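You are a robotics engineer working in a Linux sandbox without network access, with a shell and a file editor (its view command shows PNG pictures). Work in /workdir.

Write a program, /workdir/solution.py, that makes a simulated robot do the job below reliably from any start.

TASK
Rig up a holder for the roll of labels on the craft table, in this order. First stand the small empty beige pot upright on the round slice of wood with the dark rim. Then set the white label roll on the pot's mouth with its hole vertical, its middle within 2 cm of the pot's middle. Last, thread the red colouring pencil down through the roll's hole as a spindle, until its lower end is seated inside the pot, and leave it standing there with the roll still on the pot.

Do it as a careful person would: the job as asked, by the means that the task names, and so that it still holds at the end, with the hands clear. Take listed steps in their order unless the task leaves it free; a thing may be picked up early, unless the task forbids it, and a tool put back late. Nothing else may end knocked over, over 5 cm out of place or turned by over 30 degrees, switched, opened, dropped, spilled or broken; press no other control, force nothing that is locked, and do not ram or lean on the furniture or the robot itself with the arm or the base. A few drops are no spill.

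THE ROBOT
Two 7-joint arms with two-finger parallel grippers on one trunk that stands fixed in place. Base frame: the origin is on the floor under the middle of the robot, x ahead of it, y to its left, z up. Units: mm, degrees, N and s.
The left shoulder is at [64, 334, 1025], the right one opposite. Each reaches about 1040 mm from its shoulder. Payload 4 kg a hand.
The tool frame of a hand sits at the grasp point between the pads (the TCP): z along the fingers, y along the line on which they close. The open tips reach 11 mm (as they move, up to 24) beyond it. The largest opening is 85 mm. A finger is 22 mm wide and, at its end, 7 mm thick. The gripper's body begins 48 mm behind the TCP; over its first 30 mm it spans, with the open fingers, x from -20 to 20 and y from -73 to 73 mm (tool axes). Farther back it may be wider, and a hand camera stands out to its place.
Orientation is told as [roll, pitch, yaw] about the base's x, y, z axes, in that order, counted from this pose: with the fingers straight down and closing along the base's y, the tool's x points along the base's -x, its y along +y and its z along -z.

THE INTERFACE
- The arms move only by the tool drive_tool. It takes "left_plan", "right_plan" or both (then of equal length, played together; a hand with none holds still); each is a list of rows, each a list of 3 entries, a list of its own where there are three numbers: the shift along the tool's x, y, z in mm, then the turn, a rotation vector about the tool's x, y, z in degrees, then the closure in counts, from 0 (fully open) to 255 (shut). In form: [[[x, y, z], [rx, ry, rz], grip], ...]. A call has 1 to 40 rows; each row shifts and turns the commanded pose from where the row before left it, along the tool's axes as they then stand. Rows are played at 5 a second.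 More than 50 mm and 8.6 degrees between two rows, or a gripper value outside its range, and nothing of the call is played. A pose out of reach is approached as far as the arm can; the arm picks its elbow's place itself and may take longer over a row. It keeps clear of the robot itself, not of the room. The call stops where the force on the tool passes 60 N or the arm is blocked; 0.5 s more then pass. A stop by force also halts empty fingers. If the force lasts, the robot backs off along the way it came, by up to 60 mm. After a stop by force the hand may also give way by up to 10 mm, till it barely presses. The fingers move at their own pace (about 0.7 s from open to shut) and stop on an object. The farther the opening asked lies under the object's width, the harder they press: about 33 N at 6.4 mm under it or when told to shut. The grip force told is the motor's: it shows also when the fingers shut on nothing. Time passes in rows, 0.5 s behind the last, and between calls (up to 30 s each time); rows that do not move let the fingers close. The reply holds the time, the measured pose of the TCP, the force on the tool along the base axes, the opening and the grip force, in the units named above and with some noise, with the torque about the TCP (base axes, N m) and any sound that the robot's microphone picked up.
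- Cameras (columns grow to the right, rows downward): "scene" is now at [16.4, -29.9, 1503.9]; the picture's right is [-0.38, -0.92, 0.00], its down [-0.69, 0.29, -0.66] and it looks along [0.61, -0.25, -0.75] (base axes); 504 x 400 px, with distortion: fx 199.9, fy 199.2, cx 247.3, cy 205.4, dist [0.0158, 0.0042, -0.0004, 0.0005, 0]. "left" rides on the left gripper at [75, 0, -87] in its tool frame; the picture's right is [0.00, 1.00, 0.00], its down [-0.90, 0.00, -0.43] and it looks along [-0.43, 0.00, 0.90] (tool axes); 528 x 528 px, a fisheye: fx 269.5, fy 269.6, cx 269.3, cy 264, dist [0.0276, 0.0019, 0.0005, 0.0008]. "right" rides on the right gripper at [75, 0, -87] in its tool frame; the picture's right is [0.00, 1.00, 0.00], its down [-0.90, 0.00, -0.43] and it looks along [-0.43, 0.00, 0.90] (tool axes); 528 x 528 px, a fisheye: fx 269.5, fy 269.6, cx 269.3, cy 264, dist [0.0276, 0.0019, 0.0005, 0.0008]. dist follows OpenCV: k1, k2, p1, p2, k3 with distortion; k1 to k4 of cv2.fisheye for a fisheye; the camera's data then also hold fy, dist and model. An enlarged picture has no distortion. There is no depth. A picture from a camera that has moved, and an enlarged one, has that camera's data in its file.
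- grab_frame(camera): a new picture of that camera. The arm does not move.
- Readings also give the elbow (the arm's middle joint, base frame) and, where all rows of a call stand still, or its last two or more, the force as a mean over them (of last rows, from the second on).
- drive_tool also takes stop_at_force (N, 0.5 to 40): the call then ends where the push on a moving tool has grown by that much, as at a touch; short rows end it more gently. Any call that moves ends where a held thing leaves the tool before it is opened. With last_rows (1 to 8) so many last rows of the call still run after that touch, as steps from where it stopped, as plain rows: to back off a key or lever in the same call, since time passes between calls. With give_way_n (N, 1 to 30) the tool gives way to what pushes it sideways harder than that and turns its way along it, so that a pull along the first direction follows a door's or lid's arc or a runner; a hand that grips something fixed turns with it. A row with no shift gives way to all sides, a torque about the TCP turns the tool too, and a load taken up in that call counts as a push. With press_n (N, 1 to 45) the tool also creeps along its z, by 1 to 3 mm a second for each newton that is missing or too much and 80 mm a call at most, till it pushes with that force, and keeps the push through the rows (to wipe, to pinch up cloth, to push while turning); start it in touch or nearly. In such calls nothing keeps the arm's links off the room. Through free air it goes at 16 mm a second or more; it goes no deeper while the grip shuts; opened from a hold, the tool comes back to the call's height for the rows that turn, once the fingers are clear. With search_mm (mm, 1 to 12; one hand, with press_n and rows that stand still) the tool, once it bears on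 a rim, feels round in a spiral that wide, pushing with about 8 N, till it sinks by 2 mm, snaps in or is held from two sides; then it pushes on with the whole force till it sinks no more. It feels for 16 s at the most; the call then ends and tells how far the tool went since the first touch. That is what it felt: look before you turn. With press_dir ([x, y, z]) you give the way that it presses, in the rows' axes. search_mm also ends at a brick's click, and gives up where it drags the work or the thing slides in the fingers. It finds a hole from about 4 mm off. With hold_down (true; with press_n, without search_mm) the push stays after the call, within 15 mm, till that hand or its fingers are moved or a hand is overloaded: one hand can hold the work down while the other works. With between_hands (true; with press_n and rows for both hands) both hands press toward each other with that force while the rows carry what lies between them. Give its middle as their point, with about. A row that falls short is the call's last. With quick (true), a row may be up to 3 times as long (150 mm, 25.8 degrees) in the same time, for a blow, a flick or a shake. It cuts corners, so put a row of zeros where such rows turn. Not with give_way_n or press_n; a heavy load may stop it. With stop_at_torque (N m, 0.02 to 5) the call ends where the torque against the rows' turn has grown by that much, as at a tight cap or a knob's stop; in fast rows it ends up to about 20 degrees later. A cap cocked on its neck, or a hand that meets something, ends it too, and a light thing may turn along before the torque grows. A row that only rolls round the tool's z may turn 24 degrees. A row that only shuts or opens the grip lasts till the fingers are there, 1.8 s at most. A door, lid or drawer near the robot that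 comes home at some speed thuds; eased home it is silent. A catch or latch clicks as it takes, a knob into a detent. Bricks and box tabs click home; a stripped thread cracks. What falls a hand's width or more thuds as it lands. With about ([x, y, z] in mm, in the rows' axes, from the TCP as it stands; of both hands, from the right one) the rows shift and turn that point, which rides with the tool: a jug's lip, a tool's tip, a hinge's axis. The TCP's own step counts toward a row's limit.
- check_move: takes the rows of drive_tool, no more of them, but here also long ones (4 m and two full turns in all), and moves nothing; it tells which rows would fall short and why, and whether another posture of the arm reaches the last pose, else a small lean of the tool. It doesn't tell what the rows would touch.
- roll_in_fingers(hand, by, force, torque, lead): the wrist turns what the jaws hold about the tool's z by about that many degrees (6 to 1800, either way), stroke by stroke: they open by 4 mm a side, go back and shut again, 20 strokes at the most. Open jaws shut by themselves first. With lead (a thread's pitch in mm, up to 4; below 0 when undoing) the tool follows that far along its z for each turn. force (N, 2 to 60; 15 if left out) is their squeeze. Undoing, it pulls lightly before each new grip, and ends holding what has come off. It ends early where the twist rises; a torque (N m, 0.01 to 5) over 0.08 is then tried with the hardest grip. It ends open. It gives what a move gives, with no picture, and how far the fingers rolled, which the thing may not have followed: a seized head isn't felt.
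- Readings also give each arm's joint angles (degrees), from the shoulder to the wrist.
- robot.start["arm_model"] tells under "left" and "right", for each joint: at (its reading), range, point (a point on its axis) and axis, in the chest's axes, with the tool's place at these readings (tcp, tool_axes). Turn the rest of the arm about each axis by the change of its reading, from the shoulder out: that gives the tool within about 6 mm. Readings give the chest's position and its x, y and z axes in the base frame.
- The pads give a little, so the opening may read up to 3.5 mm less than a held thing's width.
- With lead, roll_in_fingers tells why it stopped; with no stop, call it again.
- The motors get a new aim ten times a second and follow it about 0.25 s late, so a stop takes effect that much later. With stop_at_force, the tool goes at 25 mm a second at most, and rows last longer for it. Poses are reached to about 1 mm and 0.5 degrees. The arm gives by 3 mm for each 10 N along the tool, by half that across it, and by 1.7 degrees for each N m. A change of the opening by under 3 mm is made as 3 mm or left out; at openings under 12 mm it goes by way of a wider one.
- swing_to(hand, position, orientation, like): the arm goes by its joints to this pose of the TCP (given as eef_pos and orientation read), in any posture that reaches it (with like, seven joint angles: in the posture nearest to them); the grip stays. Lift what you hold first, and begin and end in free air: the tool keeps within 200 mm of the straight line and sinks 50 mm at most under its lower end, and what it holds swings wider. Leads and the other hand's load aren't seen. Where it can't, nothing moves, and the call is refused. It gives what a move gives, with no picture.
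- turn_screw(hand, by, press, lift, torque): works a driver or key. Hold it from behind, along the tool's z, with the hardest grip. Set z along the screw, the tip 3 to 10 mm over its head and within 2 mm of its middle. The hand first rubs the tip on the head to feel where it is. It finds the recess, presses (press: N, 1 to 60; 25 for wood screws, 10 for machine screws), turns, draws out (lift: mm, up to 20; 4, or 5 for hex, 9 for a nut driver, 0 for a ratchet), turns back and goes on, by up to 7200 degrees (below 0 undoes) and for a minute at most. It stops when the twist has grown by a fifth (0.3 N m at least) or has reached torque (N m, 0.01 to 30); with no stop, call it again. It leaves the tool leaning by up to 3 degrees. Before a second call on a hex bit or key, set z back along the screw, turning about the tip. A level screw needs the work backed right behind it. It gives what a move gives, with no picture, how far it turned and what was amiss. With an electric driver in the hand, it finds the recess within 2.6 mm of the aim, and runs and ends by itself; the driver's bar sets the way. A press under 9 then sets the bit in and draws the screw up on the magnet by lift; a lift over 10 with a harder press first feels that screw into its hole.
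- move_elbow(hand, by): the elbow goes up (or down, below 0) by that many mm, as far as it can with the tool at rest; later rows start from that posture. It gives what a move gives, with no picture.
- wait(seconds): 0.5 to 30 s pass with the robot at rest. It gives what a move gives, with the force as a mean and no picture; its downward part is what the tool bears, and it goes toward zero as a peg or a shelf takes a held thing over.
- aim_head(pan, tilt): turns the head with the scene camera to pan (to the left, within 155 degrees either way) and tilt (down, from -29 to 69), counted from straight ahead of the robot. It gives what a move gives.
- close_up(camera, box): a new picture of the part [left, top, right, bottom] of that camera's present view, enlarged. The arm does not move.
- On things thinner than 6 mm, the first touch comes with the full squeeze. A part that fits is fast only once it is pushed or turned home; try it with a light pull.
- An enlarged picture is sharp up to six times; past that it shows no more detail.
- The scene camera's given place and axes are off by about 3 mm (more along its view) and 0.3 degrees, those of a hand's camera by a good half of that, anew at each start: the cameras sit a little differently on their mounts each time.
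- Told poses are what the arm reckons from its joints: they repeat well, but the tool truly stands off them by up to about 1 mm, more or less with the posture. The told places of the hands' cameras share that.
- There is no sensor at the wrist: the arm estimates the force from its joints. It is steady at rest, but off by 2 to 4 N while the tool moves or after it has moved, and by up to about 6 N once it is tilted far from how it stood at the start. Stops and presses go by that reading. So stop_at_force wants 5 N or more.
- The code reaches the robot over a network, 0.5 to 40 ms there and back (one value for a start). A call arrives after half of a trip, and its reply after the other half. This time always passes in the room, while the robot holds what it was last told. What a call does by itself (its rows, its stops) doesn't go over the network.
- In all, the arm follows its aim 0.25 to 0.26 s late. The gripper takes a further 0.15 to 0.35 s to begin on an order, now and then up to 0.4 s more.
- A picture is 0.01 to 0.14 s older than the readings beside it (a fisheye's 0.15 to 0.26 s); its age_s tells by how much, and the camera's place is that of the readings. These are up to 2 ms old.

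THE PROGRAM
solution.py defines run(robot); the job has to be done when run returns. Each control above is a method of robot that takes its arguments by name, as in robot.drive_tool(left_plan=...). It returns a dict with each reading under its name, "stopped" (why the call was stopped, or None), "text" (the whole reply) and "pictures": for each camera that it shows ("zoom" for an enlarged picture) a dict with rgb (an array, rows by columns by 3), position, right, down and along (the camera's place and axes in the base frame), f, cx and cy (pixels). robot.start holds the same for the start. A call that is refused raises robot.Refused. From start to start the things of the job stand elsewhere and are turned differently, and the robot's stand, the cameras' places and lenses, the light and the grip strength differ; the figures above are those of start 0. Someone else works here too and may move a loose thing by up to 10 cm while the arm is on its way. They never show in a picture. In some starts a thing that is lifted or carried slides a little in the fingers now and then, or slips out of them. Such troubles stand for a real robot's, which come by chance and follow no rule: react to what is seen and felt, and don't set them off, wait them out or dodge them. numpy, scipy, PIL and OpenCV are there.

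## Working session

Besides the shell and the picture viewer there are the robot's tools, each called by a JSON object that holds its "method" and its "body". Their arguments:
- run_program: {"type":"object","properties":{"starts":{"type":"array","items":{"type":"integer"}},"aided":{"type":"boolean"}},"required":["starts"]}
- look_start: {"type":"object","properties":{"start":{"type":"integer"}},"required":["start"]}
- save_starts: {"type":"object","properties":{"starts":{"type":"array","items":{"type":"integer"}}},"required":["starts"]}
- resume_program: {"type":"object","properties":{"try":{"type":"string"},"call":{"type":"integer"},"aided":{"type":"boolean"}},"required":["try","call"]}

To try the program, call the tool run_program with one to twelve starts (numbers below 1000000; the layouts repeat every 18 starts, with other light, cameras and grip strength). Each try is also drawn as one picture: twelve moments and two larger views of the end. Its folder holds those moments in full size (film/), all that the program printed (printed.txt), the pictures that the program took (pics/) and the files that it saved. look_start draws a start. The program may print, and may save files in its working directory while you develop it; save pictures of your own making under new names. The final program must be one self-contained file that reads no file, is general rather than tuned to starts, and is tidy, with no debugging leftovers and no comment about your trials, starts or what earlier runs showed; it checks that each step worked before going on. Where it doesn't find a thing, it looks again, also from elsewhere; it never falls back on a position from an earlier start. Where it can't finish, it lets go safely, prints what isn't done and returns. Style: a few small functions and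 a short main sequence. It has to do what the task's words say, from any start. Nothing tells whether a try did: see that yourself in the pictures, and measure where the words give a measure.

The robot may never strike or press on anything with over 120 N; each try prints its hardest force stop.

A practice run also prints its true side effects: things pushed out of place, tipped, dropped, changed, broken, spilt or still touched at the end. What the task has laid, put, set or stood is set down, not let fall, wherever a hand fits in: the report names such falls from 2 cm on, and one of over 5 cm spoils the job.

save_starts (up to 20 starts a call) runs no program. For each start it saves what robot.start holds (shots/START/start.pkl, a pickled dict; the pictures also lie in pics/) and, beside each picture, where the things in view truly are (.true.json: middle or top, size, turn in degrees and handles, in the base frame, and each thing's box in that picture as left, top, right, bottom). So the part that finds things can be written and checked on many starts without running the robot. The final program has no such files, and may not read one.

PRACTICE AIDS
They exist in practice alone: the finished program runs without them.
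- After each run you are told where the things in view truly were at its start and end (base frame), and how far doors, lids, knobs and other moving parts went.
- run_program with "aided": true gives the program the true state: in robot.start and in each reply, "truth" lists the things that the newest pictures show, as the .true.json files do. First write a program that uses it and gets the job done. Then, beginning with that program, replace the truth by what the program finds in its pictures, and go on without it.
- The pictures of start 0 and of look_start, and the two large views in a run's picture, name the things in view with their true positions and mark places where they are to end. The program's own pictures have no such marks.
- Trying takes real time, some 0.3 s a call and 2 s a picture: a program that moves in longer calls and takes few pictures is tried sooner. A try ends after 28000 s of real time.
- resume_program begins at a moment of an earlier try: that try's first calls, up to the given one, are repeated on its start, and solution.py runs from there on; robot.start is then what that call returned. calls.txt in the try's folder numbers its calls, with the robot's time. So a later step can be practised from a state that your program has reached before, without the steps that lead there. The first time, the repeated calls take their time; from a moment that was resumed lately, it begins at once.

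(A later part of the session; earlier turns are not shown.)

```bash
cd /workdir; cat > solution.py <<'E'
import numpy as np, pickle
from scipy.spatial.transform import Rotation as Rot
R0=np.diag([-1.,1,-1])
def ori(e): return Rot.from_euler('xyz',e,degrees=True).as_matrix()@R0
def proj(p,P):
    d=np.array(P)-p['position']; v=np.array([d@p['right'],d@p['down'],d@p['along']])
    if p.get('model')=='fisheye':
        r=np.hypot(v[0],v[1]); t=np.arctan2(r,v[2]); k=p['dist']; td=t*(1+k[0]*t**2+k[1]*t**4)
        return p['cx']+p['f']*td*v[0]/r,p['cy']+p['f']*td*v[1]/r
    return p['cx']+p['f']*v[0]/v[2],p['cy']+p['f']*v[1]/v[2]
def run(robot):
    st=robot.start
    T={}
    for t in st['truth'] if isinstance(st['truth'],list) else []:
        T.setdefault(t['name'],t)
    print(type(st['truth']),list(T))
    r=robot.swing_to(hand='left',position=[300,520,1230],orientation=[0,0,0]); print(r['text'],list(r['pictures']) if 'pictures' in r else None)
    r=robot.swing_to(hand='right',position=[300,-520,1230],orientation=[0,0,0]); print(r['text'])
    r=robot.aim_head(pan=0,tilt=46); print(r['text'],list(r['pictures']))
    r=robot.grab_frame(camera='scene'); sc=r['pictures']['scene']
    z=robot.close_up(camera='scene',box=[160,120,340,290]); print(z['text']); print({k:(v if k!='rgb' else v.shape) for k,v in z['pictures']['zoom'].items()})
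    for n in ['stir stick pot','wood round','label roll','colouring pencil']:
        u,v=proj(sc,T[n]['centre'])
        z=robot.close_up(camera='scene',box=[int(u-30),int(v-30),int(u+30),int(v+30)])
        print({k:(v if k!='rgb' else v.shape) for k,v in z['pictures']['zoom'].items()})
    for n,e in [('colouring pencil',[0,0,0]),('label roll',[0,0,0]),('wood round',[0,-30,20]),('stir stick pot',[0,-50,10])]:
        c=np.array(T[n]['centre']); R=ori(e)
        p=c-R[:,2]*130
        r=robot.swing_to(hand='right',position=list(p+[0,0,60]),orientation=e); print(r['text'])
        d=R.T@np.array([0,0,-30.])
        rows=[[list(d),[0,0,0],0]]*2
        print(robot.check_move(right_plan=rows)['text'])
        r=robot.drive_tool(right_plan=rows); print(r['text'],list(r['pictures']))
        pc=r['pictures'].get('right') or robot.grab_frame(camera='right')['pictures']['right']
        u,v=proj(pc,c)
        z=robot.close_up(camera='right',box=[int(u-100),int(v-100),int(u+100),int(v+100)])
        print({k:(v if k!='rgb' else v.shape) for k,v in z['pictures']['zoom'].items()})
        r=robot.drive_tool(right_plan=[[list(-d),[0,0,0],0]]*3)
    print(robot.check_move(right_plan=[[[0,0,600],[0,0,0],0]])['text'])
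    print(robot.check_move(right_plan=[[[0,0,600],[0,0,0],0]]).keys())
E
```

```text
(no output)
```

{"method": "run_program", "body": {"starts": [0], "aided": true}}

```text
start 0: the program ran to its end; ended at 65 s after 35 calls; force stops 0; side effects: none; picture: runs/002_start0/film.png
truly, at the start (base frame, mm): stir stick pot middle [874.0, -225.0, 900.0], turned -111.0 degrees; wood round middle [669.0, -209.0, 864.0], turned -174.0 degrees; label roll middle [425.0, -78.0, 890.0], turned 43.0 degrees; colouring pencil middle [600.0, -68.0, 863.0], turned 11.0 degrees; pencil sharpener crank middle [323.0, 70.0, 954.0], turned to 0.0 degrees (shut 0.0, open 360.0); pencil sharpener middle [390.0, 70.0, 922.0], turned 0.0 degrees; gold foil seal middle [360.0, 220.0, 874.0], turned -180.0 degrees; gold foil seal middle [420.0, 220.0, 874.0], turned -180.0 degrees; foil seal rack middle [420.0, 220.0, 867.0], turned -180.0 degrees; gold foil seal middle [480.0, 220.0, 874.0], turned -180.0 degrees; colouring pencil middle [589.0, 53.0, 863.0], turned -180.0 degrees; colouring pencil middle [589.0, 81.0, 863.0], turned -180.0 degrees
truly, at the end (base frame, mm): stir stick pot middle [874.0, -225.0, 900.0], turned -111.0 degrees; wood round middle [669.0, -209.0, 864.0], turned -174.0 degrees; label roll middle [425.0, -78.0, 890.0], turned 43.0 degrees; colouring pencil middle [600.0, -68.0, 863.0], turned 11.0 degrees; seal embosser lever middle [390.0, 465.0, 993.0], turned to -0.0 degrees (shut 0.0, open 55.0); foam dauber middle [770.0, 50.0, 910.0], turned -180.0 degrees; dish of teal paint middle [860.0, 60.0, 868.0], turned -180.0 degrees; seal embosser middle [390.0, 420.0, 888.0], turned 0.0 degrees; colouring pencil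 middle [589.0, 53.0, 863.0], turned -180.0 degrees; filled resin mould middle [970.0, 50.0, 866.0], turned 180.0 degrees; colouring pencil middle [589.0, 81.0, 863.0], turned -180.0 degrees
truly, parts that move: pencil sharpener crank turns from 0 (shut) to 360 (open) degrees: 0 at the start, 0 to 0 on the way, 0 at the end; seal embosser lever turns from 0 (shut) to 55 (open) degrees: -0 at the start, -0 to -0 on the way, -0 at the end
llow a turn about the tool's z of: [360.0, -40.0]
chest position: [0.1, 0.1, 1024.7]
chest axes: [[1.0, 0.0, 0.0], [0.0, 1.0, 0.0], [0.0, 0.0, 1.0]]
head pan, tilt: [0.0, 46.0] []
{'position': array([ 506.1, -267.7, 1015.7]), 'right': array([-0.3401,  0.9404, -0.0013]), 'down': array([0.5374, 0.1955, 0.8204]), 'along': array([ 0.7717,  0.2782, -0.5718]), 'f': 630.0, 'cx': 264.7, 'cy': 348.3, 'age_s': 0.191, 'rgb': (528, 528, 3)}
time: 61.6
left_eef_pos: [299.7, 520.3, 1230.2]
left_orientation: [0.0, -0.1, -0.1]
left_wrist_force: [1.4, 0.7, -1.6]
left_wrist_torque: [-0.12, 0.16, -0.02]
left_grip_width: 85.1
left_finger_force: 0.1
left_joint angles: [-18.1, 0.2, 21.0, 72.4, -0.2, 107.4, -140.9]
left_elbow: [62.1, 337.1, 1445.9]
right_eef_pos: [776.0, -242.7, 1043.3]
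right_orientation: [-0.3, -50.1, 10.3]
right_wrist_force: [-0.4, -2.3, -0.5]
right_wrist_torque: [0.12, -0.16, 0.36]
right_grip_width: 85.1
right_finger_force: 0.0
right_joint angles: [-27.0, 42.1, -57.5, 87.4, 78.2, 30.6, 125.5]
right_elbow: [304.0, -463.3, 1340.9]
chest position: [0.1, 0.1, 1024.7]
chest axes: [[1.0, 0.0, 0.0], [0.0, 1.0, 0.0], [0.0, 0.0, 1.0]]
head pan, tilt: [0.0, 46.0]
every row is in reach
time: 62.5
left_eef_pos: [299.7, 520.3, 1230.2]
left_orientation: [0.0, -0.1, -0.1]
left_wrist_force: [1.7, 0.6, -1.8]
left_wrist_torque: [-0.12, 0.22, -0.01]
left_grip_width: 85.1
left_finger_force: 0.1
left_joint angles: [-18.1, 0.2, 21.0, 72.4, -0.2, 107.4, -140.9]
left_elbow: [62.1, 337.1, 1445.9]
right_eef_pos: [775.7, -242.9, 982.7]
right_orientation: [-0.2, -50.2, 10.2]
right_wrist_force: [-0.7, -1.8, -0.2]
right_wrist_torque: [0.11, -0.24, 0.22]
right_grip_width: 85.1
right_finger_force: 0.1
right_joint angles: [-23.2, 43.8, -48.6, 92.5, 93.3, 23.8, 108.4]
right_elbow: [322.0, -450.0, 1331.9]
right joints allow a turn about the tool's z of: [290.0, -60.0]
chest position: [0.1, 0.1, 1024.7]
chest axes: [[1.0, 0.0, 0.0], [0.0, 1.0, 0.0], [0.0, 0.0, 1.0]]
head pan, tilt: [0.0, 46.0] []
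{'position': array([ 662.7, -262.1,  981.8]), 'right': array([-0.174 ,  0.9847, -0.0038]), 'down': array([0.2449, 0.0471, 0.9684]), 'along': array([ 0.9538,  0.1676, -0.2494]), 'f': 629.3, 'cx': 264.7, 'cy': 350.8, 'age_s': 0.192, 'rgb': (528, 528, 3)}
right hand would fall short: row 1 (row 1: joint 7 at its end (1 is at the shoulder); short by 278.0 mm and 0.0 degrees; no clear posture reaches the last pose from here)
dict_keys(['stopped', 'text', 'right hand would fall short', 'truth', 'pictures'])
```

```bash
cd /workdir; ls runs/002_start0 runs/002_start0/pics; grep -v -E '^(left_|chest|right_wrist|right_finger|right_grip)' runs/002_start0/printed.txt | cut -c1-330 | head -60; head -20 runs/002_start0/calls.txt | cut -c1-200
```

```text
runs/002_start0:
calls.txt
film
film.png
pics
printed.txt
solution.py

runs/002_start0/pics:
000_left.json
000_left.png
000_right.json
000_right.png
000_scene.json
000_scene.png
006_scene.json
006_scene.png
007_zoom.json
007_zoom.png
008_zoom.json
008_zoom.png
009_zoom.json
009_zoom.png
010_zoom.json
010_zoom.png
011_zoom.json
011_zoom.png
016_right.json
016_right.png
017_zoom.json
017_zoom.png
023_right.json
023_right.png
024_zoom.json
024_zoom.png
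030_right.json
030_right.png
031_zoom.json
031_zoom.png
036_right.json
036_right.png
037_zoom.json
037_zoom.png
<class 'list'> ['stir stick pot', 'wood round', 'label roll', 'colouring pencil', 'pencil sharpener crank', 'pencil sharpener', 'gold foil seal', 'foil seal rack']
time: 14.7
right_eef_pos: [392.9, -238.1, 1154.0]
right_orientation: [0.0, 0.0, 0.0]
right_joint angles: [-44.6, 21.3, -87.3, 80.7, 21.5, 97.6, 140.5]
right_elbow: [155.9, -440.9, 1418.9]
head pan, tilt: [-22.4, 48.6] []
time: 29.5
right_eef_pos: [299.8, -519.4, 1229.6]
right_orientation: [0.1, 0.1, 0.2]
right_joint angles: [-39.9, 0.9, -1.4, 71.8, 0.0, 107.5, -141.3]
right_elbow: [61.0, -337.9, 1446.2]
head pan, tilt: [-22.4, 48.6]
time: 30.8
right_eef_pos: [299.7, -520.3, 1229.6]
right_orientation: [0.1, 0.1, 0.2]
right_joint angles: [-40.0, 1.0, -1.3, 71.7, 0.0, 107.5, -141.1]
right_elbow: [62.1, -339.1, 1446.0]
head pan, tilt: [0.0, 46.0] []
2.33 times; it has an f, cx and cy of its own
{'position': array([ 2.4500e+01, -1.0000e-01,  1.5075e+03]), 'right': array([-7.e-04, -1.e+00,  0.e+00]), 'down': array([-7.189e-01,  5.000e-04, -6.951e-01]), 'along': array([ 6.951e-01, -5.000e-04, -7.189e-01]), 'f': 464.8, 'cx': 245.8, 'cy': 198.5, 'age_s': 0.032, 'rgb': (396, 504, 3)}
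{'position': array([ 2.4500e+01, -1.0000e-01,  1.5075e+03]), 'right': array([-7.e-04, -1.e+00,  0.e+00]), 'down': array([-7.189e-01,  5.000e-04, -6.951e-01]), 'along': array([ 6.951e-01, -5.000e-04, -7.189e-01]), 'f': 1316.9, 'cx': -28.5, 'cy': 444.2, 'age_s': 0.029, 'rgb': (396, 504, 3)}
{'position': array([ 2.4500e+01, -1.0000e-01,  1.5075e+03]), 'right': array([-7.e-04, -1.e+00,  0.e+00]), 'down': array([-7.189e-01,  5.000e-04, -6.951e-01]), 'along': array([ 6.951e-01, -5.000e-04, -7.189e-01]), 'f': 1315.1, 'cx': -48.3, 'cy': 226.6, 'age_s': 0.035, 'rgb': (396, 504, 3)}
{'position': array([ 2.4500e+01, -1.0000e-01,  1.5075e+03]), 'right': array([-7.e-04, -1.e+00,  0.e+00]), 'down': array([-7.189e-01,  5.000e-04, -6.951e-01]), 'along': array([ 6.951e-01, -5.000e-04, -7.189e-01]), 'f': 1315.1, 'cx': 115.8, 'cy': -56.9, 'age_s': 0.042, 'rgb': (396, 504, 3)}
{'position': array([ 2.4500e+01, -1.0000e-01,  1.5075e+03]), 'right': array([-7.e-04, -1.e+00,  0.e+00]), 'down': array([-7.189e-01,  5.000e-04, -6.951e-01]), 'along': array([ 6.951e-01, -5.000e-04, -7.189e-01]), 'f': 1313.4, 'cx': 155.6, 'cy': 147.6, 'age_s': 0.039, 'rgb': (396, 504, 3)}
time: 46.1
right_eef_pos: [600.3, -68.4, 1052.7]
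right_orientation: [-0.2, 0.0, -0.2]
right_joint angles: [15.2, 46.3, -33.4, 40.5, 23.9, 97.7, 143.4]
right_elbow: [353.0, -257.1, 1317.9]
head pan, tilt: [0.0, 46.0]
every row is in reach
time: 47.0
right_eef_pos: [600.1, -68.4, 993.3]
right_orientation: [-0.2, -0.1, -0.3]
right_joint angles: [13.0, 46.8, -33.5, 51.3, 23.9, 87.3, 141.2]
right_elbow: [357.9, -268.1, 1315.1]
right joints allow a turn about the tool's z of: [350.0, -40.0]
head pan, tilt: [0.0, 46.0] []
{'position': array([ 525.3,  -67. , 1081.3]), 'right': array([ 0.0053,  1.    , -0.0043]), 'down': array([ 0.9023, -0.0029,  0.4311]), 'along': array([ 0.4311, -0.0062, -0.9023]), 'f': 627.9, 'cx': 264.7, 'cy': 353.4, 'age_s': 0.188, 'rgb': (528, 528, 3)}
time: 50.9
right_eef_pos: [424.9, -78.6, 1080.4]
right_orientation: [-0.1, 0.0, 0.0]
right_joint angles: [8.9, 22.6, -39.3, 77.2, 14.2, 85.3, 132.8]
right_elbow: [217.0, -311.9, 1414.9]
head pan, tilt: [0.0, 46.0]
every row is in reach
time: 51.8
right_eef_pos: [425.2, -77.7, 1019.6]
right_orientation: [-0.2, 0.1, 0.0]
right_joint angles: [8.8, 24.6, -38.7, 85.8, 15.7, 75.2, 131.0]
right_elbow: [231.0, -310.0, 1409.1]
right joints allow a turn about the tool's z of: [330.0, -90.0]
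head pan, tilt: [0.0, 46.0] []
{'position': array([ 350.7,  -77. , 1108. ]), 'right': array([ 7.0e-04,  1.0e+00, -4.6e-03]), 'down': array([0.9034, 0.0014, 0.4289]), 'along': array([ 0.4289, -0.0045, -0.9034]), 'f': 629.3, 'cx': 264.7, 'cy': 350.8, 'age_s': 0.192, 'rgb': (528, 528, 3)}
time: 56.3
right_eef_pos: [607.8, -231.1, 1036.6]
right_orientation: [0.0, -29.7, 19.9]
right_joint angles: [-41.3, 44.2, -87.6, 95.4, 61.5, 59.5, 143.7]
right_elbow: [269.0, -529.1, 1330.8]
1 14.7 s swing_to
2 29.5 s swing_to
3 30.8 s aim_head
4 30.9 s grab_frame
5 30.9 s close_up
6 30.9 s close_up
7 31.0 s close_up
8 31.0 s close_up
9 31.0 s close_up
10 46.1 s swing_to
11 46.1 s check_move
12 47.0 s drive_tool
13 47.0 s grab_frame
14 47.1 s close_up
15 48.2 s drive_tool
16 50.9 s swing_to
17 50.9 s check_move
18 51.8 s drive_tool
19 51.9 s grab_frame
20 51.9 s close_up
```

```bash
cd /workdir; cat > sheet.py <<'E'
import sys
from PIL import Image, ImageDraw
def sheet(files,out,cols=3,size=None):
    ims=[Image.open(f).convert('RGB') for f in files]
    if size: ims=[i.resize((size,int(i.height*size/i.width)),Image.LANCZOS) for i in ims]
    w=max(i.width for i in ims);h=max(i.height for i in ims)
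    W=Image.new('RGB',(w*min(cols,len(ims)),h*((len(ims)+cols-1)//cols)))
    for k,i in enumerate(ims):
        ImageDraw.Draw(i).text((3,3),'/'.join(files[k].split('/')[-3:]).replace('pics/',''),fill=(0,255,0))
        W.paste(i,((k%cols)*w,(k//cols)*h))
    W.save(out)
if __name__=='__main__':
    sheet(sys.argv[4:],sys.argv[1],int(sys.argv[2]),int(sys.argv[3]) or None)
E
P=runs/002_start0/pics; python3 sheet.py pics/a.png 3 0 $P/00[6-9]*.png $P/01[01]*.png; python3 sheet.py pics/b.png 4 400 $P/0{16,23,30,36}*.png $P/0{17,24,31,37}*.png
```

```text
(no output)
```

View /workdir/pics/a.png

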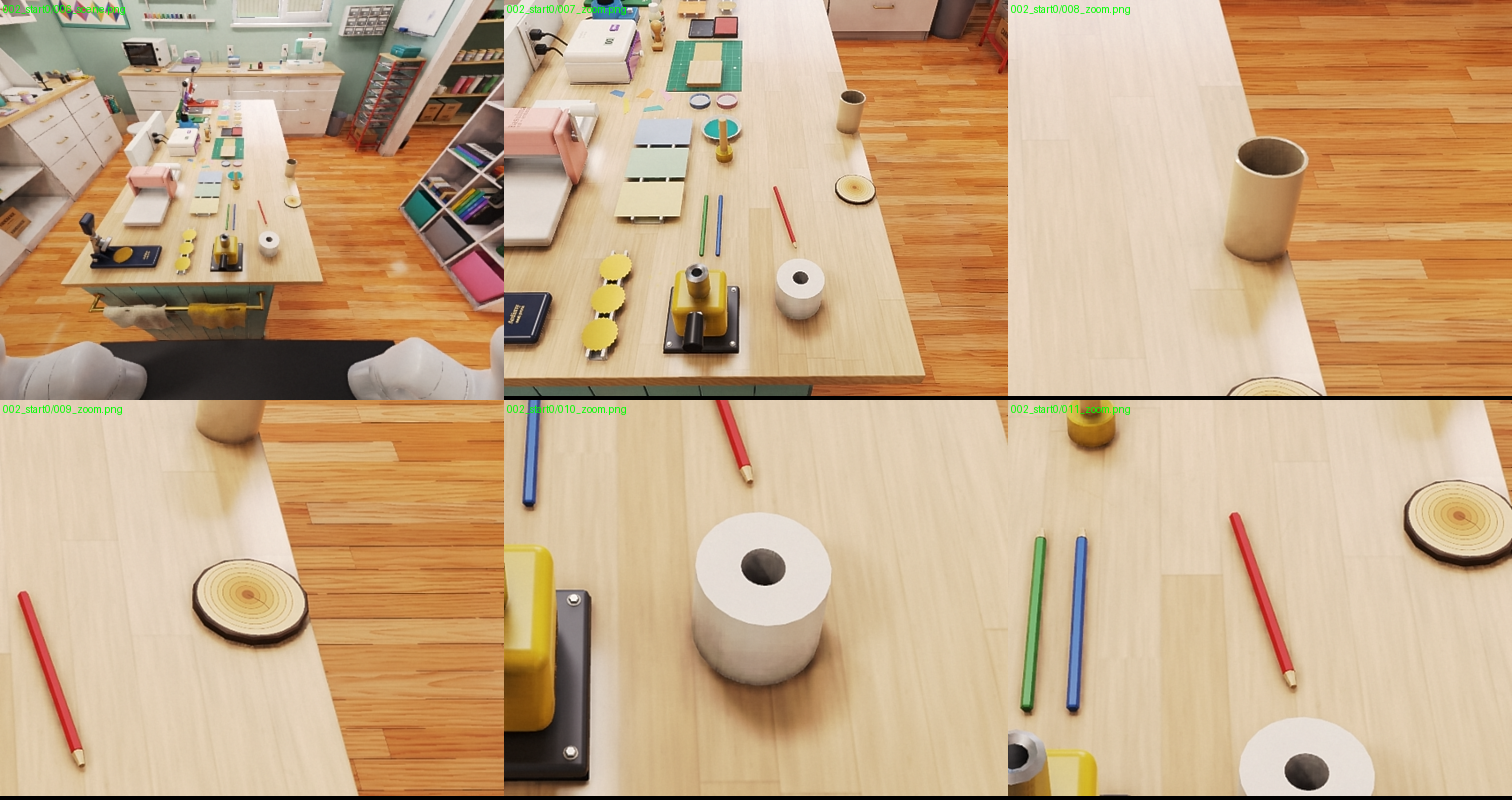

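View /workdir/pics/b.png

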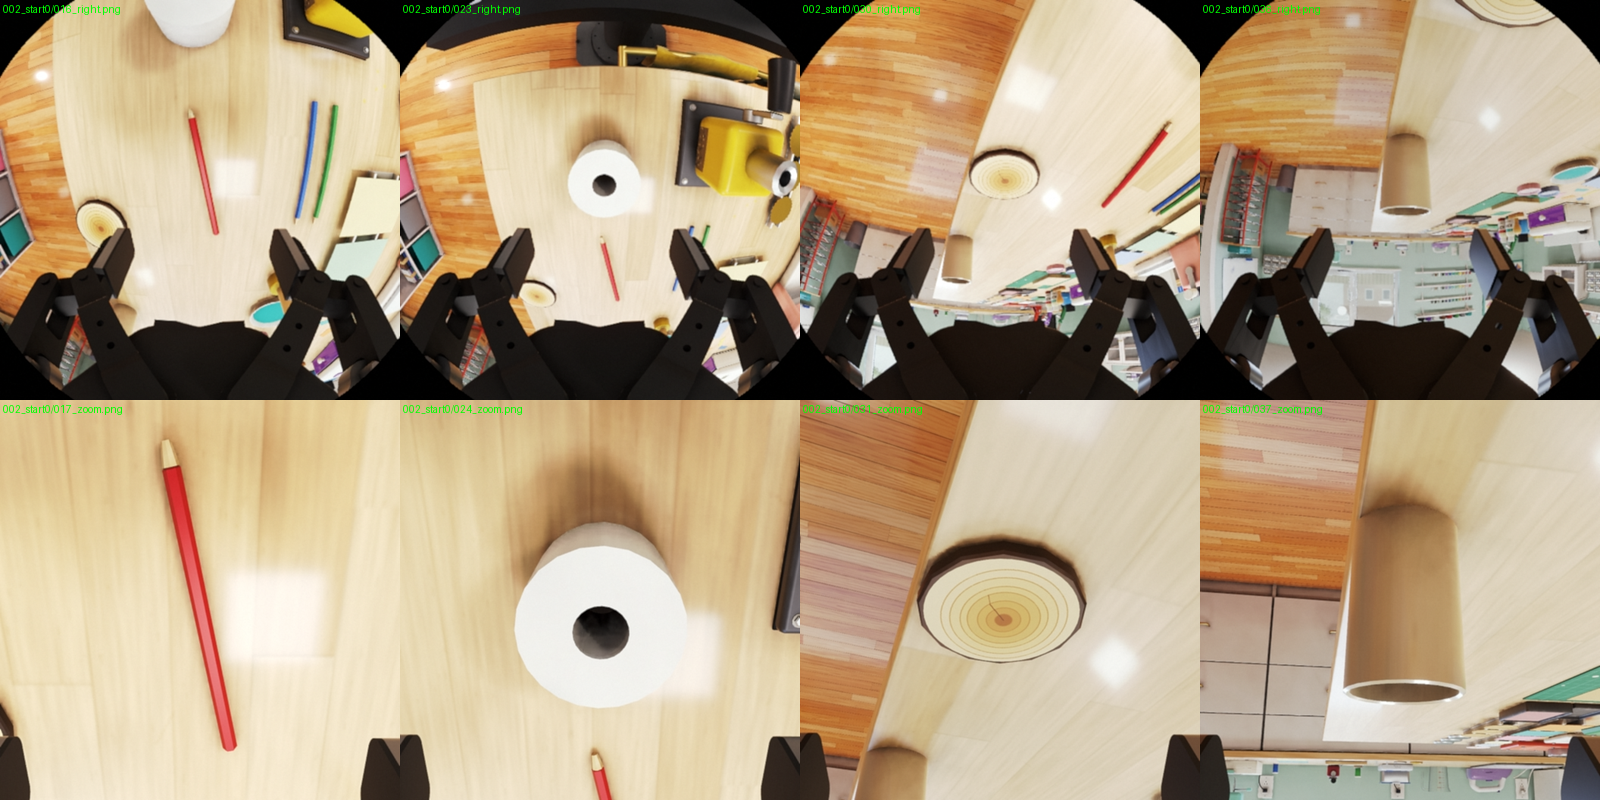

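```bash
cd /workdir; cat > motion0.py <<'E'
import numpy as np, cv2, pickle
from scipy.spatial.transform import Rotation

def axes(pose):
    return Rotation.from_euler("ZY", [pose[3], -pose[4]], degrees=True).as_matrix() @ np.diag([1.0, -1, -1])

def nearest_turn(angle, near):
    return near + (angle - near + 180) % 360 - 180

class Hand:
    def __init__(self, robot, name):
        self.robot, self.name = robot, name
        self.side = 1 if name == "left" else -1
        self.shoulder = np.array(robot.start["chest position"]) + robot.start["arm_model"][name]["point"][1]
        self.closure = 0
        self.heading = self.bearing(robot.start[name + "_eef_pos"]) - self.side * robot.start[name + "_joint angles"][6]
        self.read(robot.start)
    def bearing(self, p):
        return np.degrees(np.arctan2(p[1] - self.shoulder[1], p[0] - self.shoulder[0]))
    def read(self, reply):
        self.reply=reply
        R = Rotation.from_euler("xyz", reply[self.name + "_orientation"], degrees=True).as_matrix() @ np.diag([-1.0, 1, -1])
        self.axes = R
        self.heading = nearest_turn(np.degrees(np.arctan2(R[0, 1], -R[1, 1])), self.heading)
        self.pose = np.array([*reply[self.name + "_eef_pos"], self.heading, np.degrees(np.arctan2(R[2, 0], -R[2, 2]))])
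        self.width = reply[self.name + "_grip_width"]
    def rows(self, poses):
        at, R, rows = self.pose[:3], self.axes, []
        for pose in poses:
            to = axes(pose)
            rows.append([(R.T @ (pose[:3] - at)).tolist(), Rotation.from_matrix(R.T @ to).as_rotvec(degrees=True).tolist(), self.closure])
            at, R = pose[:3], to
        return rows
    def move(self, goal, step=40, **options):
        goal = np.array(goal, float); start = self.pose; d = goal - start
        n = int(np.ceil(1.5 * max(np.linalg.norm(d[:3]) / step, np.hypot(*d[3:]) / 7.5, 0.5)))
        s = np.arange(1, n + 1) / n
        poses = start + np.outer(s * s * (3 - 2 * s), d)
        for k in range(0, n, 40):
            reply = self.robot.drive_tool(**{self.name + "_plan": self.rows(poses[k:k + 40])}, **options)
            self.heading = poses[k:k + 40][-1, 3]
            self.read(reply)
            if reply["stopped"]:
                return reply["stopped"]
    def grip(self, closure):
        self.closure = closure
        self.read(self.robot.drive_tool(**{self.name + "_plan": [[[0, 0, 0], [0, 0, 0], closure]]}))
    def show(self,tag=''):
        r=self.reply;n=self.name
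        print(tag,n,'t',r['time'],np.round(self.pose,1).tolist(),'q',r[n+'_joint angles'],'el',r[n+'_elbow'],'F',r[n+'_wrist_force'],'w',self.width,r[n+'_finger_force'],r['stopped'])
E
cat motion0.py > solution.py; cat >> solution.py <<'E'
def run(robot):
    L,R=Hand(robot,'left'),Hand(robot,'right')
    pics={}
    def grab(tag,cam,box=None):
        r=robot.grab_frame(camera=cam) if box is None else robot.close_up(camera=cam,box=box)
        pics[tag]=r['pictures']['zoom' if box else cam]
        return r
    for h in (L,R):
        h.show('start')
        h.move([*h.pose[:2],1220,*h.pose[3:]])
        h.move([430,h.side*450,1220,-h.side*20,20]); h.show('mid')
        h.move([430,h.side*450,1220,-h.side*55,60]); h.show('park')
    robot.aim_head(pan=0,tilt=46)
    r=grab('scene','scene'); pics['truth']=r.get('truth')
    grab('scene_zoom','scene',[140,125,355,295])
    grab('left_park','left'); grab('right_park','right')
    for i,(x,y) in enumerate([(420,-80),(420,20),(550,20),(550,-80),(680,-80),(680,20)]):
        R.move([x,y,1170,0,25]); R.show('survey')
        grab(f's{i}','right')
    pickle.dump(pics,open('pics.pkl','wb'))
    if robot.start['head pan, tilt']==[-22.4,48.6]:
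        for c in [20,40,60,80,100,130,160,180,200,215,230,245,255,0]:
            R.grip(c); print(c,R.width,R.reply['right_finger_force'],R.reply['time'])
E
```

```text
(no output)
```

{"method": "run_program", "body": {"starts": [0,1,2], "aided": true}}

```text
start 0: the program ran to its end; ended at 53 s after 37 calls; force stops 0; side effects: none; picture: runs/003_start0/film.png
truly, at the start (base frame, mm): stir stick pot middle [874.0, -225.0, 900.0], turned -111.0 degrees; wood round middle [669.0, -209.0, 864.0], turned -174.0 degrees; label roll middle [425.0, -78.0, 890.0], turned 43.0 degrees; colouring pencil middle [600.0, -68.0, 863.0], turned 11.0 degrees; pencil sharpener crank middle [323.0, 70.0, 954.0], turned to 0.0 degrees (shut 0.0, open 360.0); pencil sharpener middle [390.0, 70.0, 922.0], turned 0.0 degrees; gold foil seal middle [360.0, 220.0, 874.0], turned -180.0 degrees; gold foil seal middle [420.0, 220.0, 874.0], turned -180.0 degrees; foil seal rack middle [420.0, 220.0, 867.0], turned -180.0 degrees; gold foil seal middle [480.0, 220.0, 874.0], turned -180.0 degrees; colouring pencil middle [589.0, 53.0, 863.0], turned -180.0 degrees; colouring pencil middle [589.0, 81.0, 863.0], turned -180.0 degrees
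truly, at the end (base frame, mm): stir stick pot middle [874.0, -225.0, 900.0], turned -111.0 degrees; wood round middle [669.0, -209.0, 864.0], turned -174.0 degrees; label roll middle [425.0, -78.0, 890.0], turned 43.0 degrees; colouring pencil middle [600.0, -68.0, 863.0], turned 11.0 degrees; seal embosser lever middle [390.0, 465.0, 993.0], turned to -0.0 degrees (shut 0.0, open 55.0); foam dauber middle [770.0, 50.0, 910.0], turned -180.0 degrees; colouring pencil middle [589.0, 53.0, 863.0], turned -180.0 degrees; colouring pencil middle [589.0, 81.0, 863.0], turned -180.0 degrees; roller embosser crank middle [730.0, 306.0, 995.0], turned to 0.0 degrees (shut 0.0, open 360.0); greeting card middle [637.0, 185.0, 874.0], turned -180.0 degrees; greeting card middle [740.0, 185.0, 874.0], turned -180.0 degrees; seal embosser middle [390.0, 420.0, 888.0], turned 0.0 degrees; greeting card rack middle [740.0, 185.0, 867.0], turned -180.0 degrees; dish of teal paint middle [860.0, 60.0, 868.0], turned -180.0 degrees; greeting card middle [843.0, 185.0, 874.0], turned -180.0 degrees; pencil sharpener middle [390.0, 70.0, 922.0], turned 0.0 degrees
truly, parts that move: pencil sharpener crank turns from 0 (shut) to 360 (open) degrees: 0 at the start, 0 to 0 on the way, 0 at the end; seal embosser lever turns from 0 (shut) to 55 (open) degrees: -0 at the start, -0 to -0 on the way, -0 at the end; roller embosser crank turns from 0 (shut) to 360 (open) degrees: 0 at the start, 0 to 0 on the way, 0 at the end; roller embosser roller turns from 0 (shut) to 360 (open) degrees: -0 at the start, -0 to -0 on the way, -0 at the end
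start left t 0.0 [374.2, 35.6, 1253.3, -180.0, -0.1] q [42.7, 21.1, -0.5, 41.3, 0.2, 117.4, 136.9] el [174.9, 231.1, 1417.0] F [0.0, 0.0, 0.0] w 85.1 0.0 None
mid left t 8.1 [430.2, 450.0, 1221.1, -20.2, 20.2] q [2.1, -0.3, 32.5, 78.1, -15.2, 89.0, 49.1] el [61.9, 335.9, 1446.0] F [0.7, 0.1, 0.3] w 85.1 0.0 None
park left t 10.8 [429.8, 450.5, 1219.9, -54.6, 60.1] q [-21.6, 15.3, 47.8, 89.6, -62.3, 113.8, 118.1] el [165.0, 380.1, 1429.0] F [-2.2, 1.0, 2.5] w 85.1 0.1 None
start right t 0.0 [392.9, -238.1, 1154.0, 180.0, 0.0] q [-44.6, 21.3, -87.3, 80.7, 21.5, 97.6, 140.5] el [155.9, -440.9, 1418.9] F [0.0, 0.0, 0.0] w 85.1 0.0 None
mid right t 19.1 [429.7, -449.8, 1219.8, 20.2, 19.9] q [-70.7, 2.4, -42.5, 76.3, -13.2, 88.6, 47.4] el [58.0, -345.0, 1445.0] F [-0.3, -0.6, 1.6] w 85.1 0.1 None
park right t 21.8 [430.1, -450.0, 1219.8, 54.7, 59.8] q [-86.7, 16.5, -39.0, 87.3, -47.7, 94.9, 104.7] el [60.0, -446.0, 1428.9] F [-2.5, -0.5, 2.1] w 85.1 0.0 None
survey right t 26.8 [419.6, -79.4, 1171.3, 0.3, 25.3] q [-88.1, -52.6, -49.8, 84.5, -56.5, 100.7, 17.3] el [41.1, 6.8, 1276.1] F [-0.3, -3.0, 0.0] w 85.1 0.0 None
survey right t 28.1 [419.9, 20.7, 1169.4, -0.3, 24.8] q [-87.6, -54.6, -57.2, 70.8, -59.4, 102.6, -0.6] el [36.9, 15.2, 1264.1] F [-1.4, -1.9, 0.1] w 85.1 0.1 None
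survey right t 29.7 [550.3, 19.1, 1170.4, 0.2, 24.9] q [-109.4, -53.6, -69.0, 52.0, -66.8, 101.6, -3.6] el [165.1, -3.7, 1270.1] F [-1.2, -1.4, -0.6] w 85.1 0.0 None
survey right t 31.1 [549.6, -80.2, 1170.0, -0.1, 25.1] q [-108.9, -50.8, -65.7, 67.5, -63.4, 98.0, 12.6] el [158.0, -15.1, 1286.0] F [-0.1, -0.8, 0.5] w 85.1 0.1 None
survey right t 32.6 [679.9, -79.7, 1169.2, -0.2, 24.9] q [-134.2, -52.5, -79.8, 36.9, -72.1, 99.9, 0.0] el [288.2, -80.0, 1276.1] F [-1.1, -1.5, -0.5] w 85.1 0.2 None
survey right t 34.3 [679.2, 19.5, 1169.7, 0.3, 25.1] q [-144.9, -53.7, -86.8, 1.1, -78.4, 104.6, -27.3] el [334.1, -124.1, 1269.0] F [0.1, -1.9, -0.6] w 85.1 0.1 None
20 78.5 0.1 35.6
40 72.3 0.1 36.7
60 65.3 0.1 37.8
80 58.4 0.2 39.1
100 52.5 0.0 40.1
130 41.2 0.0 41.4
160 31.4 0.1 42.7
180 25.1 0.1 44.0
200 18.5 0.1 45.2
215 13.2 0.0 46.5
230 8.9 0.1 47.8
245 3.3 0.0 49.3
255 0.0 26.5 50.6
0 85.1 0.1 52.5

start 1: the program ran to its end; ended at 37 s after 24 calls; force stops 0; side effects: none; picture: runs/003_start1/film.png
truly, at the start (base frame, mm): stir stick pot middle [691.0, -262.0, 900.0], turned 58.0 degrees; wood round middle [674.0, -16.0, 864.0], turned 113.0 degrees; label roll middle [650.0, 277.0, 890.0], turned 60.0 degrees; colouring pencil middle [615.0, 185.0, 863.0], turned 5.0 degrees
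truly, at the end (base frame, mm): stir stick pot middle [691.0, -262.0, 900.0], turned 58.0 degrees; wood round middle [674.0, -16.0, 864.0], turned 113.0 degrees; label roll middle [650.0, 277.0, 890.0], turned 60.0 degrees; colouring pencil middle [615.0, 185.0, 863.0], turned 5.0 degrees; foam dauber middle [800.0, -70.0, 910.0], turned 90.0 degrees; colouring pencil middle [803.0, 111.0, 863.0], turned 90.0 degrees; colouring pencil middle [831.0, 111.0, 863.0], turned 90.0 degrees; dish of teal paint middle [810.0, -160.0, 868.0], turned 90.0 degrees; greeting card middle [935.0, 63.0, 874.0], turned 90.0 degrees; greeting card middle [935.0, -40.0, 874.0], turned 90.0 degrees; greeting card rack middle [935.0, -40.0, 867.0], turned 90.0 degrees; roller embosser crank middle [1056.0, -30.0, 995.0], turned to 0.0 degrees (shut 0.0, open 360.0); pencil sharpener middle [820.0, 310.0, 922.0], turned -90.0 degrees; greeting card middle [935.0, -143.0, 874.0], turned 90.0 degrees; filled resin mould middle [800.0, -270.0, 866.0], turned 90.0 degrees; pencil sharpener crank middle [820.0, 377.0, 954.0], turned to 0.0 degrees (shut 0.0, open 360.0)
truly, parts that move: roller embosser crank turns from 0 (shut) to 360 (open) degrees: 0 at the start, 0 to 0 on the way, 0 at the end; pencil sharpener crank turns from 0 (shut) to 360 (open) degrees: 0 at the start, 0 to 0 on the way, 0 at the end
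start left t 0.0 [366.5, 84.1, 1155.1, -180.0, 0.0] q [35.5, 11.1, -3.9, 74.1, 0.7, 94.9, 140.7] el [129.1, 287.9, 1438.0] F [0.0, 0.0, 0.0] w 85.2 0.0 None
mid left t 8.3 [429.7, 450.7, 1220.6, -20.2, 19.7] q [-1.6, 0.1, 28.9, 77.7, -15.1, 89.4, 49.1] el [64.0, 336.0, 1446.1] F [0.0, -1.8, 0.1] w 85.2 0.1 None
park left t 11.0 [430.1, 449.9, 1220.1, -55.0, 60.3] q [-21.9, 15.5, 47.6, 89.5, -62.5, 114.2, 118.3] el [166.0, 381.1, 1428.9] F [-1.0, 0.8, 2.7] w 85.2 0.0 None
start right t 0.0 [290.5, -590.6, 1131.8, -180.0, 0.0] q [-52.4, 4.7, -4.1, 85.9, 0.3, 89.4, -131.7] el [75.7, -360.1, 1444.1] F [0.0, 0.0, 0.0] w 85.2 0.1 None
mid right t 21.6 [429.3, -450.5, 1219.7, 20.3, 20.2] q [-40.5, 1.0, -10.0, 77.1, -15.5, 89.0, 49.3] el [61.1, -338.0, 1446.0] F [0.4, 1.2, -0.7] w 85.2 0.1 None
park right t 24.3 [430.0, -450.1, 1220.3, 54.9, 60.1] q [-61.9, 13.0, -5.2, 88.2, -54.6, 102.2, 111.0] el [99.9, -415.0, 1435.0] F [-0.2, 0.6, 2.2] w 85.2 0.1 None
survey right t 29.2 [420.6, -80.1, 1170.3, 0.1, 24.9] q [-76.0, -36.4, -68.5, 84.0, -35.3, 82.6, 0.1] el [-11.0, -85.1, 1360.0] F [-0.1, -0.3, 0.5] w 85.2 0.0 None
survey right t 30.6 [419.2, 20.6, 1169.4, 0.0, 24.9] q [-80.4, -38.0, -83.8, 70.7, -33.0, 85.0, -16.2] el [4.9, -72.0, 1352.1] F [0.1, -0.6, 0.4] w 85.2 0.1 None
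survey right t 32.1 [550.8, 18.9, 1169.4, -0.0, 24.7] q [-108.4, -42.5, -96.3, 52.2, -41.7, 89.0, -12.0] el [138.9, -52.1, 1331.1] F [-0.3, 0.3, 1.1] w 85.2 0.0 None
survey right t 33.5 [549.8, -80.0, 1170.7, 0.1, 25.4] q [-105.4, -35.9, -91.9, 67.5, -38.0, 81.6, 0.4] el [115.1, -84.1, 1362.0] F [0.4, 0.3, 1.0] w 85.2 0.0 None
survey right t 35.2 [680.1, -80.2, 1169.5, 0.1, 24.9] q [-135.2, -45.8, -104.3, 37.2, -49.6, 91.8, -3.5] el [267.8, -105.0, 1314.0] F [0.0, 0.4, 1.3] w 85.2 0.1 None
survey right t 37.0 [678.9, 19.3, 1169.0, 0.1, 25.1] q [-145.3, -53.6, -109.3, 1.1, -56.0, 104.3, -27.2] el [334.1, -124.1, 1269.9] F [0.2, -0.5, 0.2] w 85.2 0.1 None

start 2: the program ran to its end; ended at 35 s after 23 calls; force stops 0; side effects: none; picture: runs/003_start2/film.png
truly, at the start (base frame, mm): stir stick pot middle [806.0, 16.0, 900.0], turned 7.0 degrees; wood round middle [643.0, -2.0, 864.0], turned 94.0 degrees; label roll middle [656.0, -163.0, 890.0], turned -72.0 degrees; colouring pencil middle [471.0, -77.0, 863.0], turned -132.0 degrees; pencil sharpener crank middle [323.0, 120.0, 954.0], turned to 0.0 degrees (shut 0.0, open 360.0); pencil sharpener middle [390.0, 120.0, 922.0], turned 0.0 degrees; gold foil seal middle [420.0, 270.0, 874.0], turned -180.0 degrees; gold foil seal middle [480.0, 270.0, 874.0], turned -180.0 degrees; foil seal rack middle [420.0, 270.0, 867.0], turned -180.0 degrees; colouring pencil middle [589.0, 131.0, 863.0], turned -180.0 degrees; colouring pencil middle [589.0, 103.0, 863.0], turned -180.0 degrees; gold foil seal middle [360.0, 270.0, 874.0], turned -180.0 degrees; greeting card middle [637.0, 235.0, 874.0], turned -180.0 degrees; roller embosser crank middle [730.0, 356.0, 995.0], turned to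 0.0 degrees (shut 0.0, open 360.0); foam dauber middle [770.0, 100.0, 910.0], turned -180.0 degrees; greeting card middle [740.0, 235.0, 874.0], turned -180.0 degrees
truly, at the end (base frame, mm): stir stick pot middle [806.0, 16.0, 900.0], turned 7.0 degrees; wood round middle [643.0, -2.0, 864.0], turned 94.0 degrees; label roll middle [656.0, -163.0, 890.0], turned -72.0 degrees; colouring pencil middle [471.0, -77.0, 863.0], turned -132.0 degrees; seal embosser lever middle [390.0, 515.0, 993.0], turned to -0.0 degrees (shut 0.0, open 55.0); foam dauber middle [770.0, 100.0, 910.0], turned -180.0 degrees; colouring pencil middle [589.0, 103.0, 863.0], turned -180.0 degrees; colouring pencil middle [589.0, 131.0, 863.0], turned -180.0 degrees; seal embosser middle [390.0, 470.0, 888.0], turned 0.0 degrees; dish of teal paint middle [860.0, 110.0, 868.0], turned -180.0 degrees; greeting card middle [637.0, 235.0, 874.0], turned -180.0 degrees; greeting card middle [740.0, 235.0, 874.0], turned -180.0 degrees; greeting card rack middle [740.0, 235.0, 867.0], turned -180.0 degrees; roller embosser crank middle [730.0, 356.0, 995.0], turned to 0.0 degrees (shut 0.0, open 360.0); gold foil seal middle [420.0, 270.0, 874.0], turned -180.0 degrees; gold foil seal middle [480.0, 270.0, 874.0], turned -180.0 degrees
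truly, parts that move: pencil sharpener crank turns from 0 (shut) to 360 (open) degrees: 0 at the start, 0 to 0 on the way, 0 at the end; roller embosser crank turns from 0 (shut) to 360 (open) degrees: 0 at the start, 0 to 0 on the way, 0 at the end; seal embosser lever turns from 0 (shut) to 55 (open) degrees: -0 at the start, -0 to -0 on the way, -0 at the end; roller embosser roller turns from 0 (shut) to 360 (open) degrees: -0 at the start, -0 to -0 on the way, -0 at the end
start left t 0.0 [442.7, 124.3, 1131.4, -180.0, 0.0] q [12.6, 18.3, -23.3, 70.4, 7.1, 92.7, 145.5] el [188.1, 308.1, 1425.0] F [0.0, 0.0, 0.0] w 85.3 0.0 None
mid left t 8.5 [429.3, 450.4, 1219.9, -20.1, 20.1] q [-20.6, 0.4, 10.1, 77.7, -15.6, 89.0, 49.3] el [62.0, 335.9, 1446.0] F [0.0, -2.1, -0.4] w 85.3 0.0 None
park left t 11.2 [430.5, 450.0, 1219.8, -54.8, 59.6] q [-38.9, 12.9, 23.8, 88.7, -58.4, 107.8, 114.2] el [132.0, 395.1, 1434.1] F [-3.3, -0.5, 0.4] w 85.3 0.1 None
start right t 0.0 [413.1, -202.1, 1130.9, 180.0, 0.0] q [-19.8, 13.8, -51.7, 80.5, 10.7, 90.8, 149.1] el [146.9, -370.1, 1435.2] F [0.0, 0.0, 0.0] w 85.3 0.0 None
mid right t 19.6 [430.6, -449.2, 1220.3, 19.9, 19.7] q [-43.9, 1.3, -14.4, 76.6, -14.6, 89.2, 48.0] el [62.0, -340.0, 1445.0] F [-2.0, 1.6, -2.5] w 85.3 0.1 None
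park right t 22.3 [429.5, -450.7, 1220.0, 55.0, 60.1] q [-62.2, 13.1, -5.5, 88.1, -54.4, 102.4, 111.0] el [99.8, -415.9, 1435.0] F [-3.3, -1.4, -5.0] w 85.3 0.1 None
survey right t 27.2 [419.4, -79.3, 1170.3, 0.1, 24.9] q [-75.4, -36.0, -68.9, 84.0, -34.6, 82.2, -0.6] el [-12.0, -89.2, 1362.1] F [1.5, -0.2, -1.7] w 85.3 0.1 None
survey right t 28.5 [420.4, 19.7, 1169.2, 0.1, 24.9] q [-80.5, -37.6, -84.4, 70.8, -32.5, 84.7, -16.3] el [6.1, -73.1, 1354.1] F [-0.7, 1.0, -3.0] w 85.3 0.2 None
survey right t 30.1 [549.7, 19.8, 1170.7, 0.1, 25.0] q [-108.0, -42.3, -96.5, 52.2, -41.2, 88.8, -12.3] el [136.9, -53.1, 1331.9] F [0.4, 1.5, -1.4] w 85.3 0.0 None
survey right t 31.4 [549.6, -80.3, 1170.6, 0.1, 25.1] q [-105.8, -35.6, -92.5, 67.3, -37.8, 81.7, 0.2] el [116.2, -86.0, 1363.0] F [-1.0, 1.0, -1.8] w 85.3 0.0 None
survey right t 32.9 [680.3, -80.8, 1169.1, 0.0, 25.0] q [-134.9, -45.9, -104.3, 37.2, -48.9, 91.6, -3.6] el [267.0, -104.0, 1313.0] F [0.1, -0.4, -1.7] w 85.3 0.2 None
survey right t 34.6 [679.2, 19.8, 1170.4, -0.4, 25.3] q [-145.0, -53.5, -109.3, 1.7, -55.6, 104.0, -27.4] el [332.0, -122.8, 1270.1] F [-0.2, -0.4, -1.3] w 85.3 0.0 None
```

```bash
cd /workdir; ls runs/003_start2 runs/003_start2/pics | head -40; P=runs/003_start2/pics; python3 sheet.py pics/a.png 4 400 $(ls $P/*.png | tail -n +5 | head -8)
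```

```text
runs/003_start2:
calls.txt
film
film.png
pics
pics.pkl
printed.txt
solution.py

runs/003_start2/pics:
000_left.json
000_left.png
000_right.json
000_right.png
000_scene.json
000_scene.png
010_scene.json
010_scene.png
011_zoom.json
011_zoom.png
012_left.json
012_left.png
013_right.json
013_right.png
015_right.json
015_right.png
018_right.json
018_right.png
020_right.json
020_right.png
022_right.json
022_right.png
024_right.json
024_right.png
027_right.json
027_right.png
```

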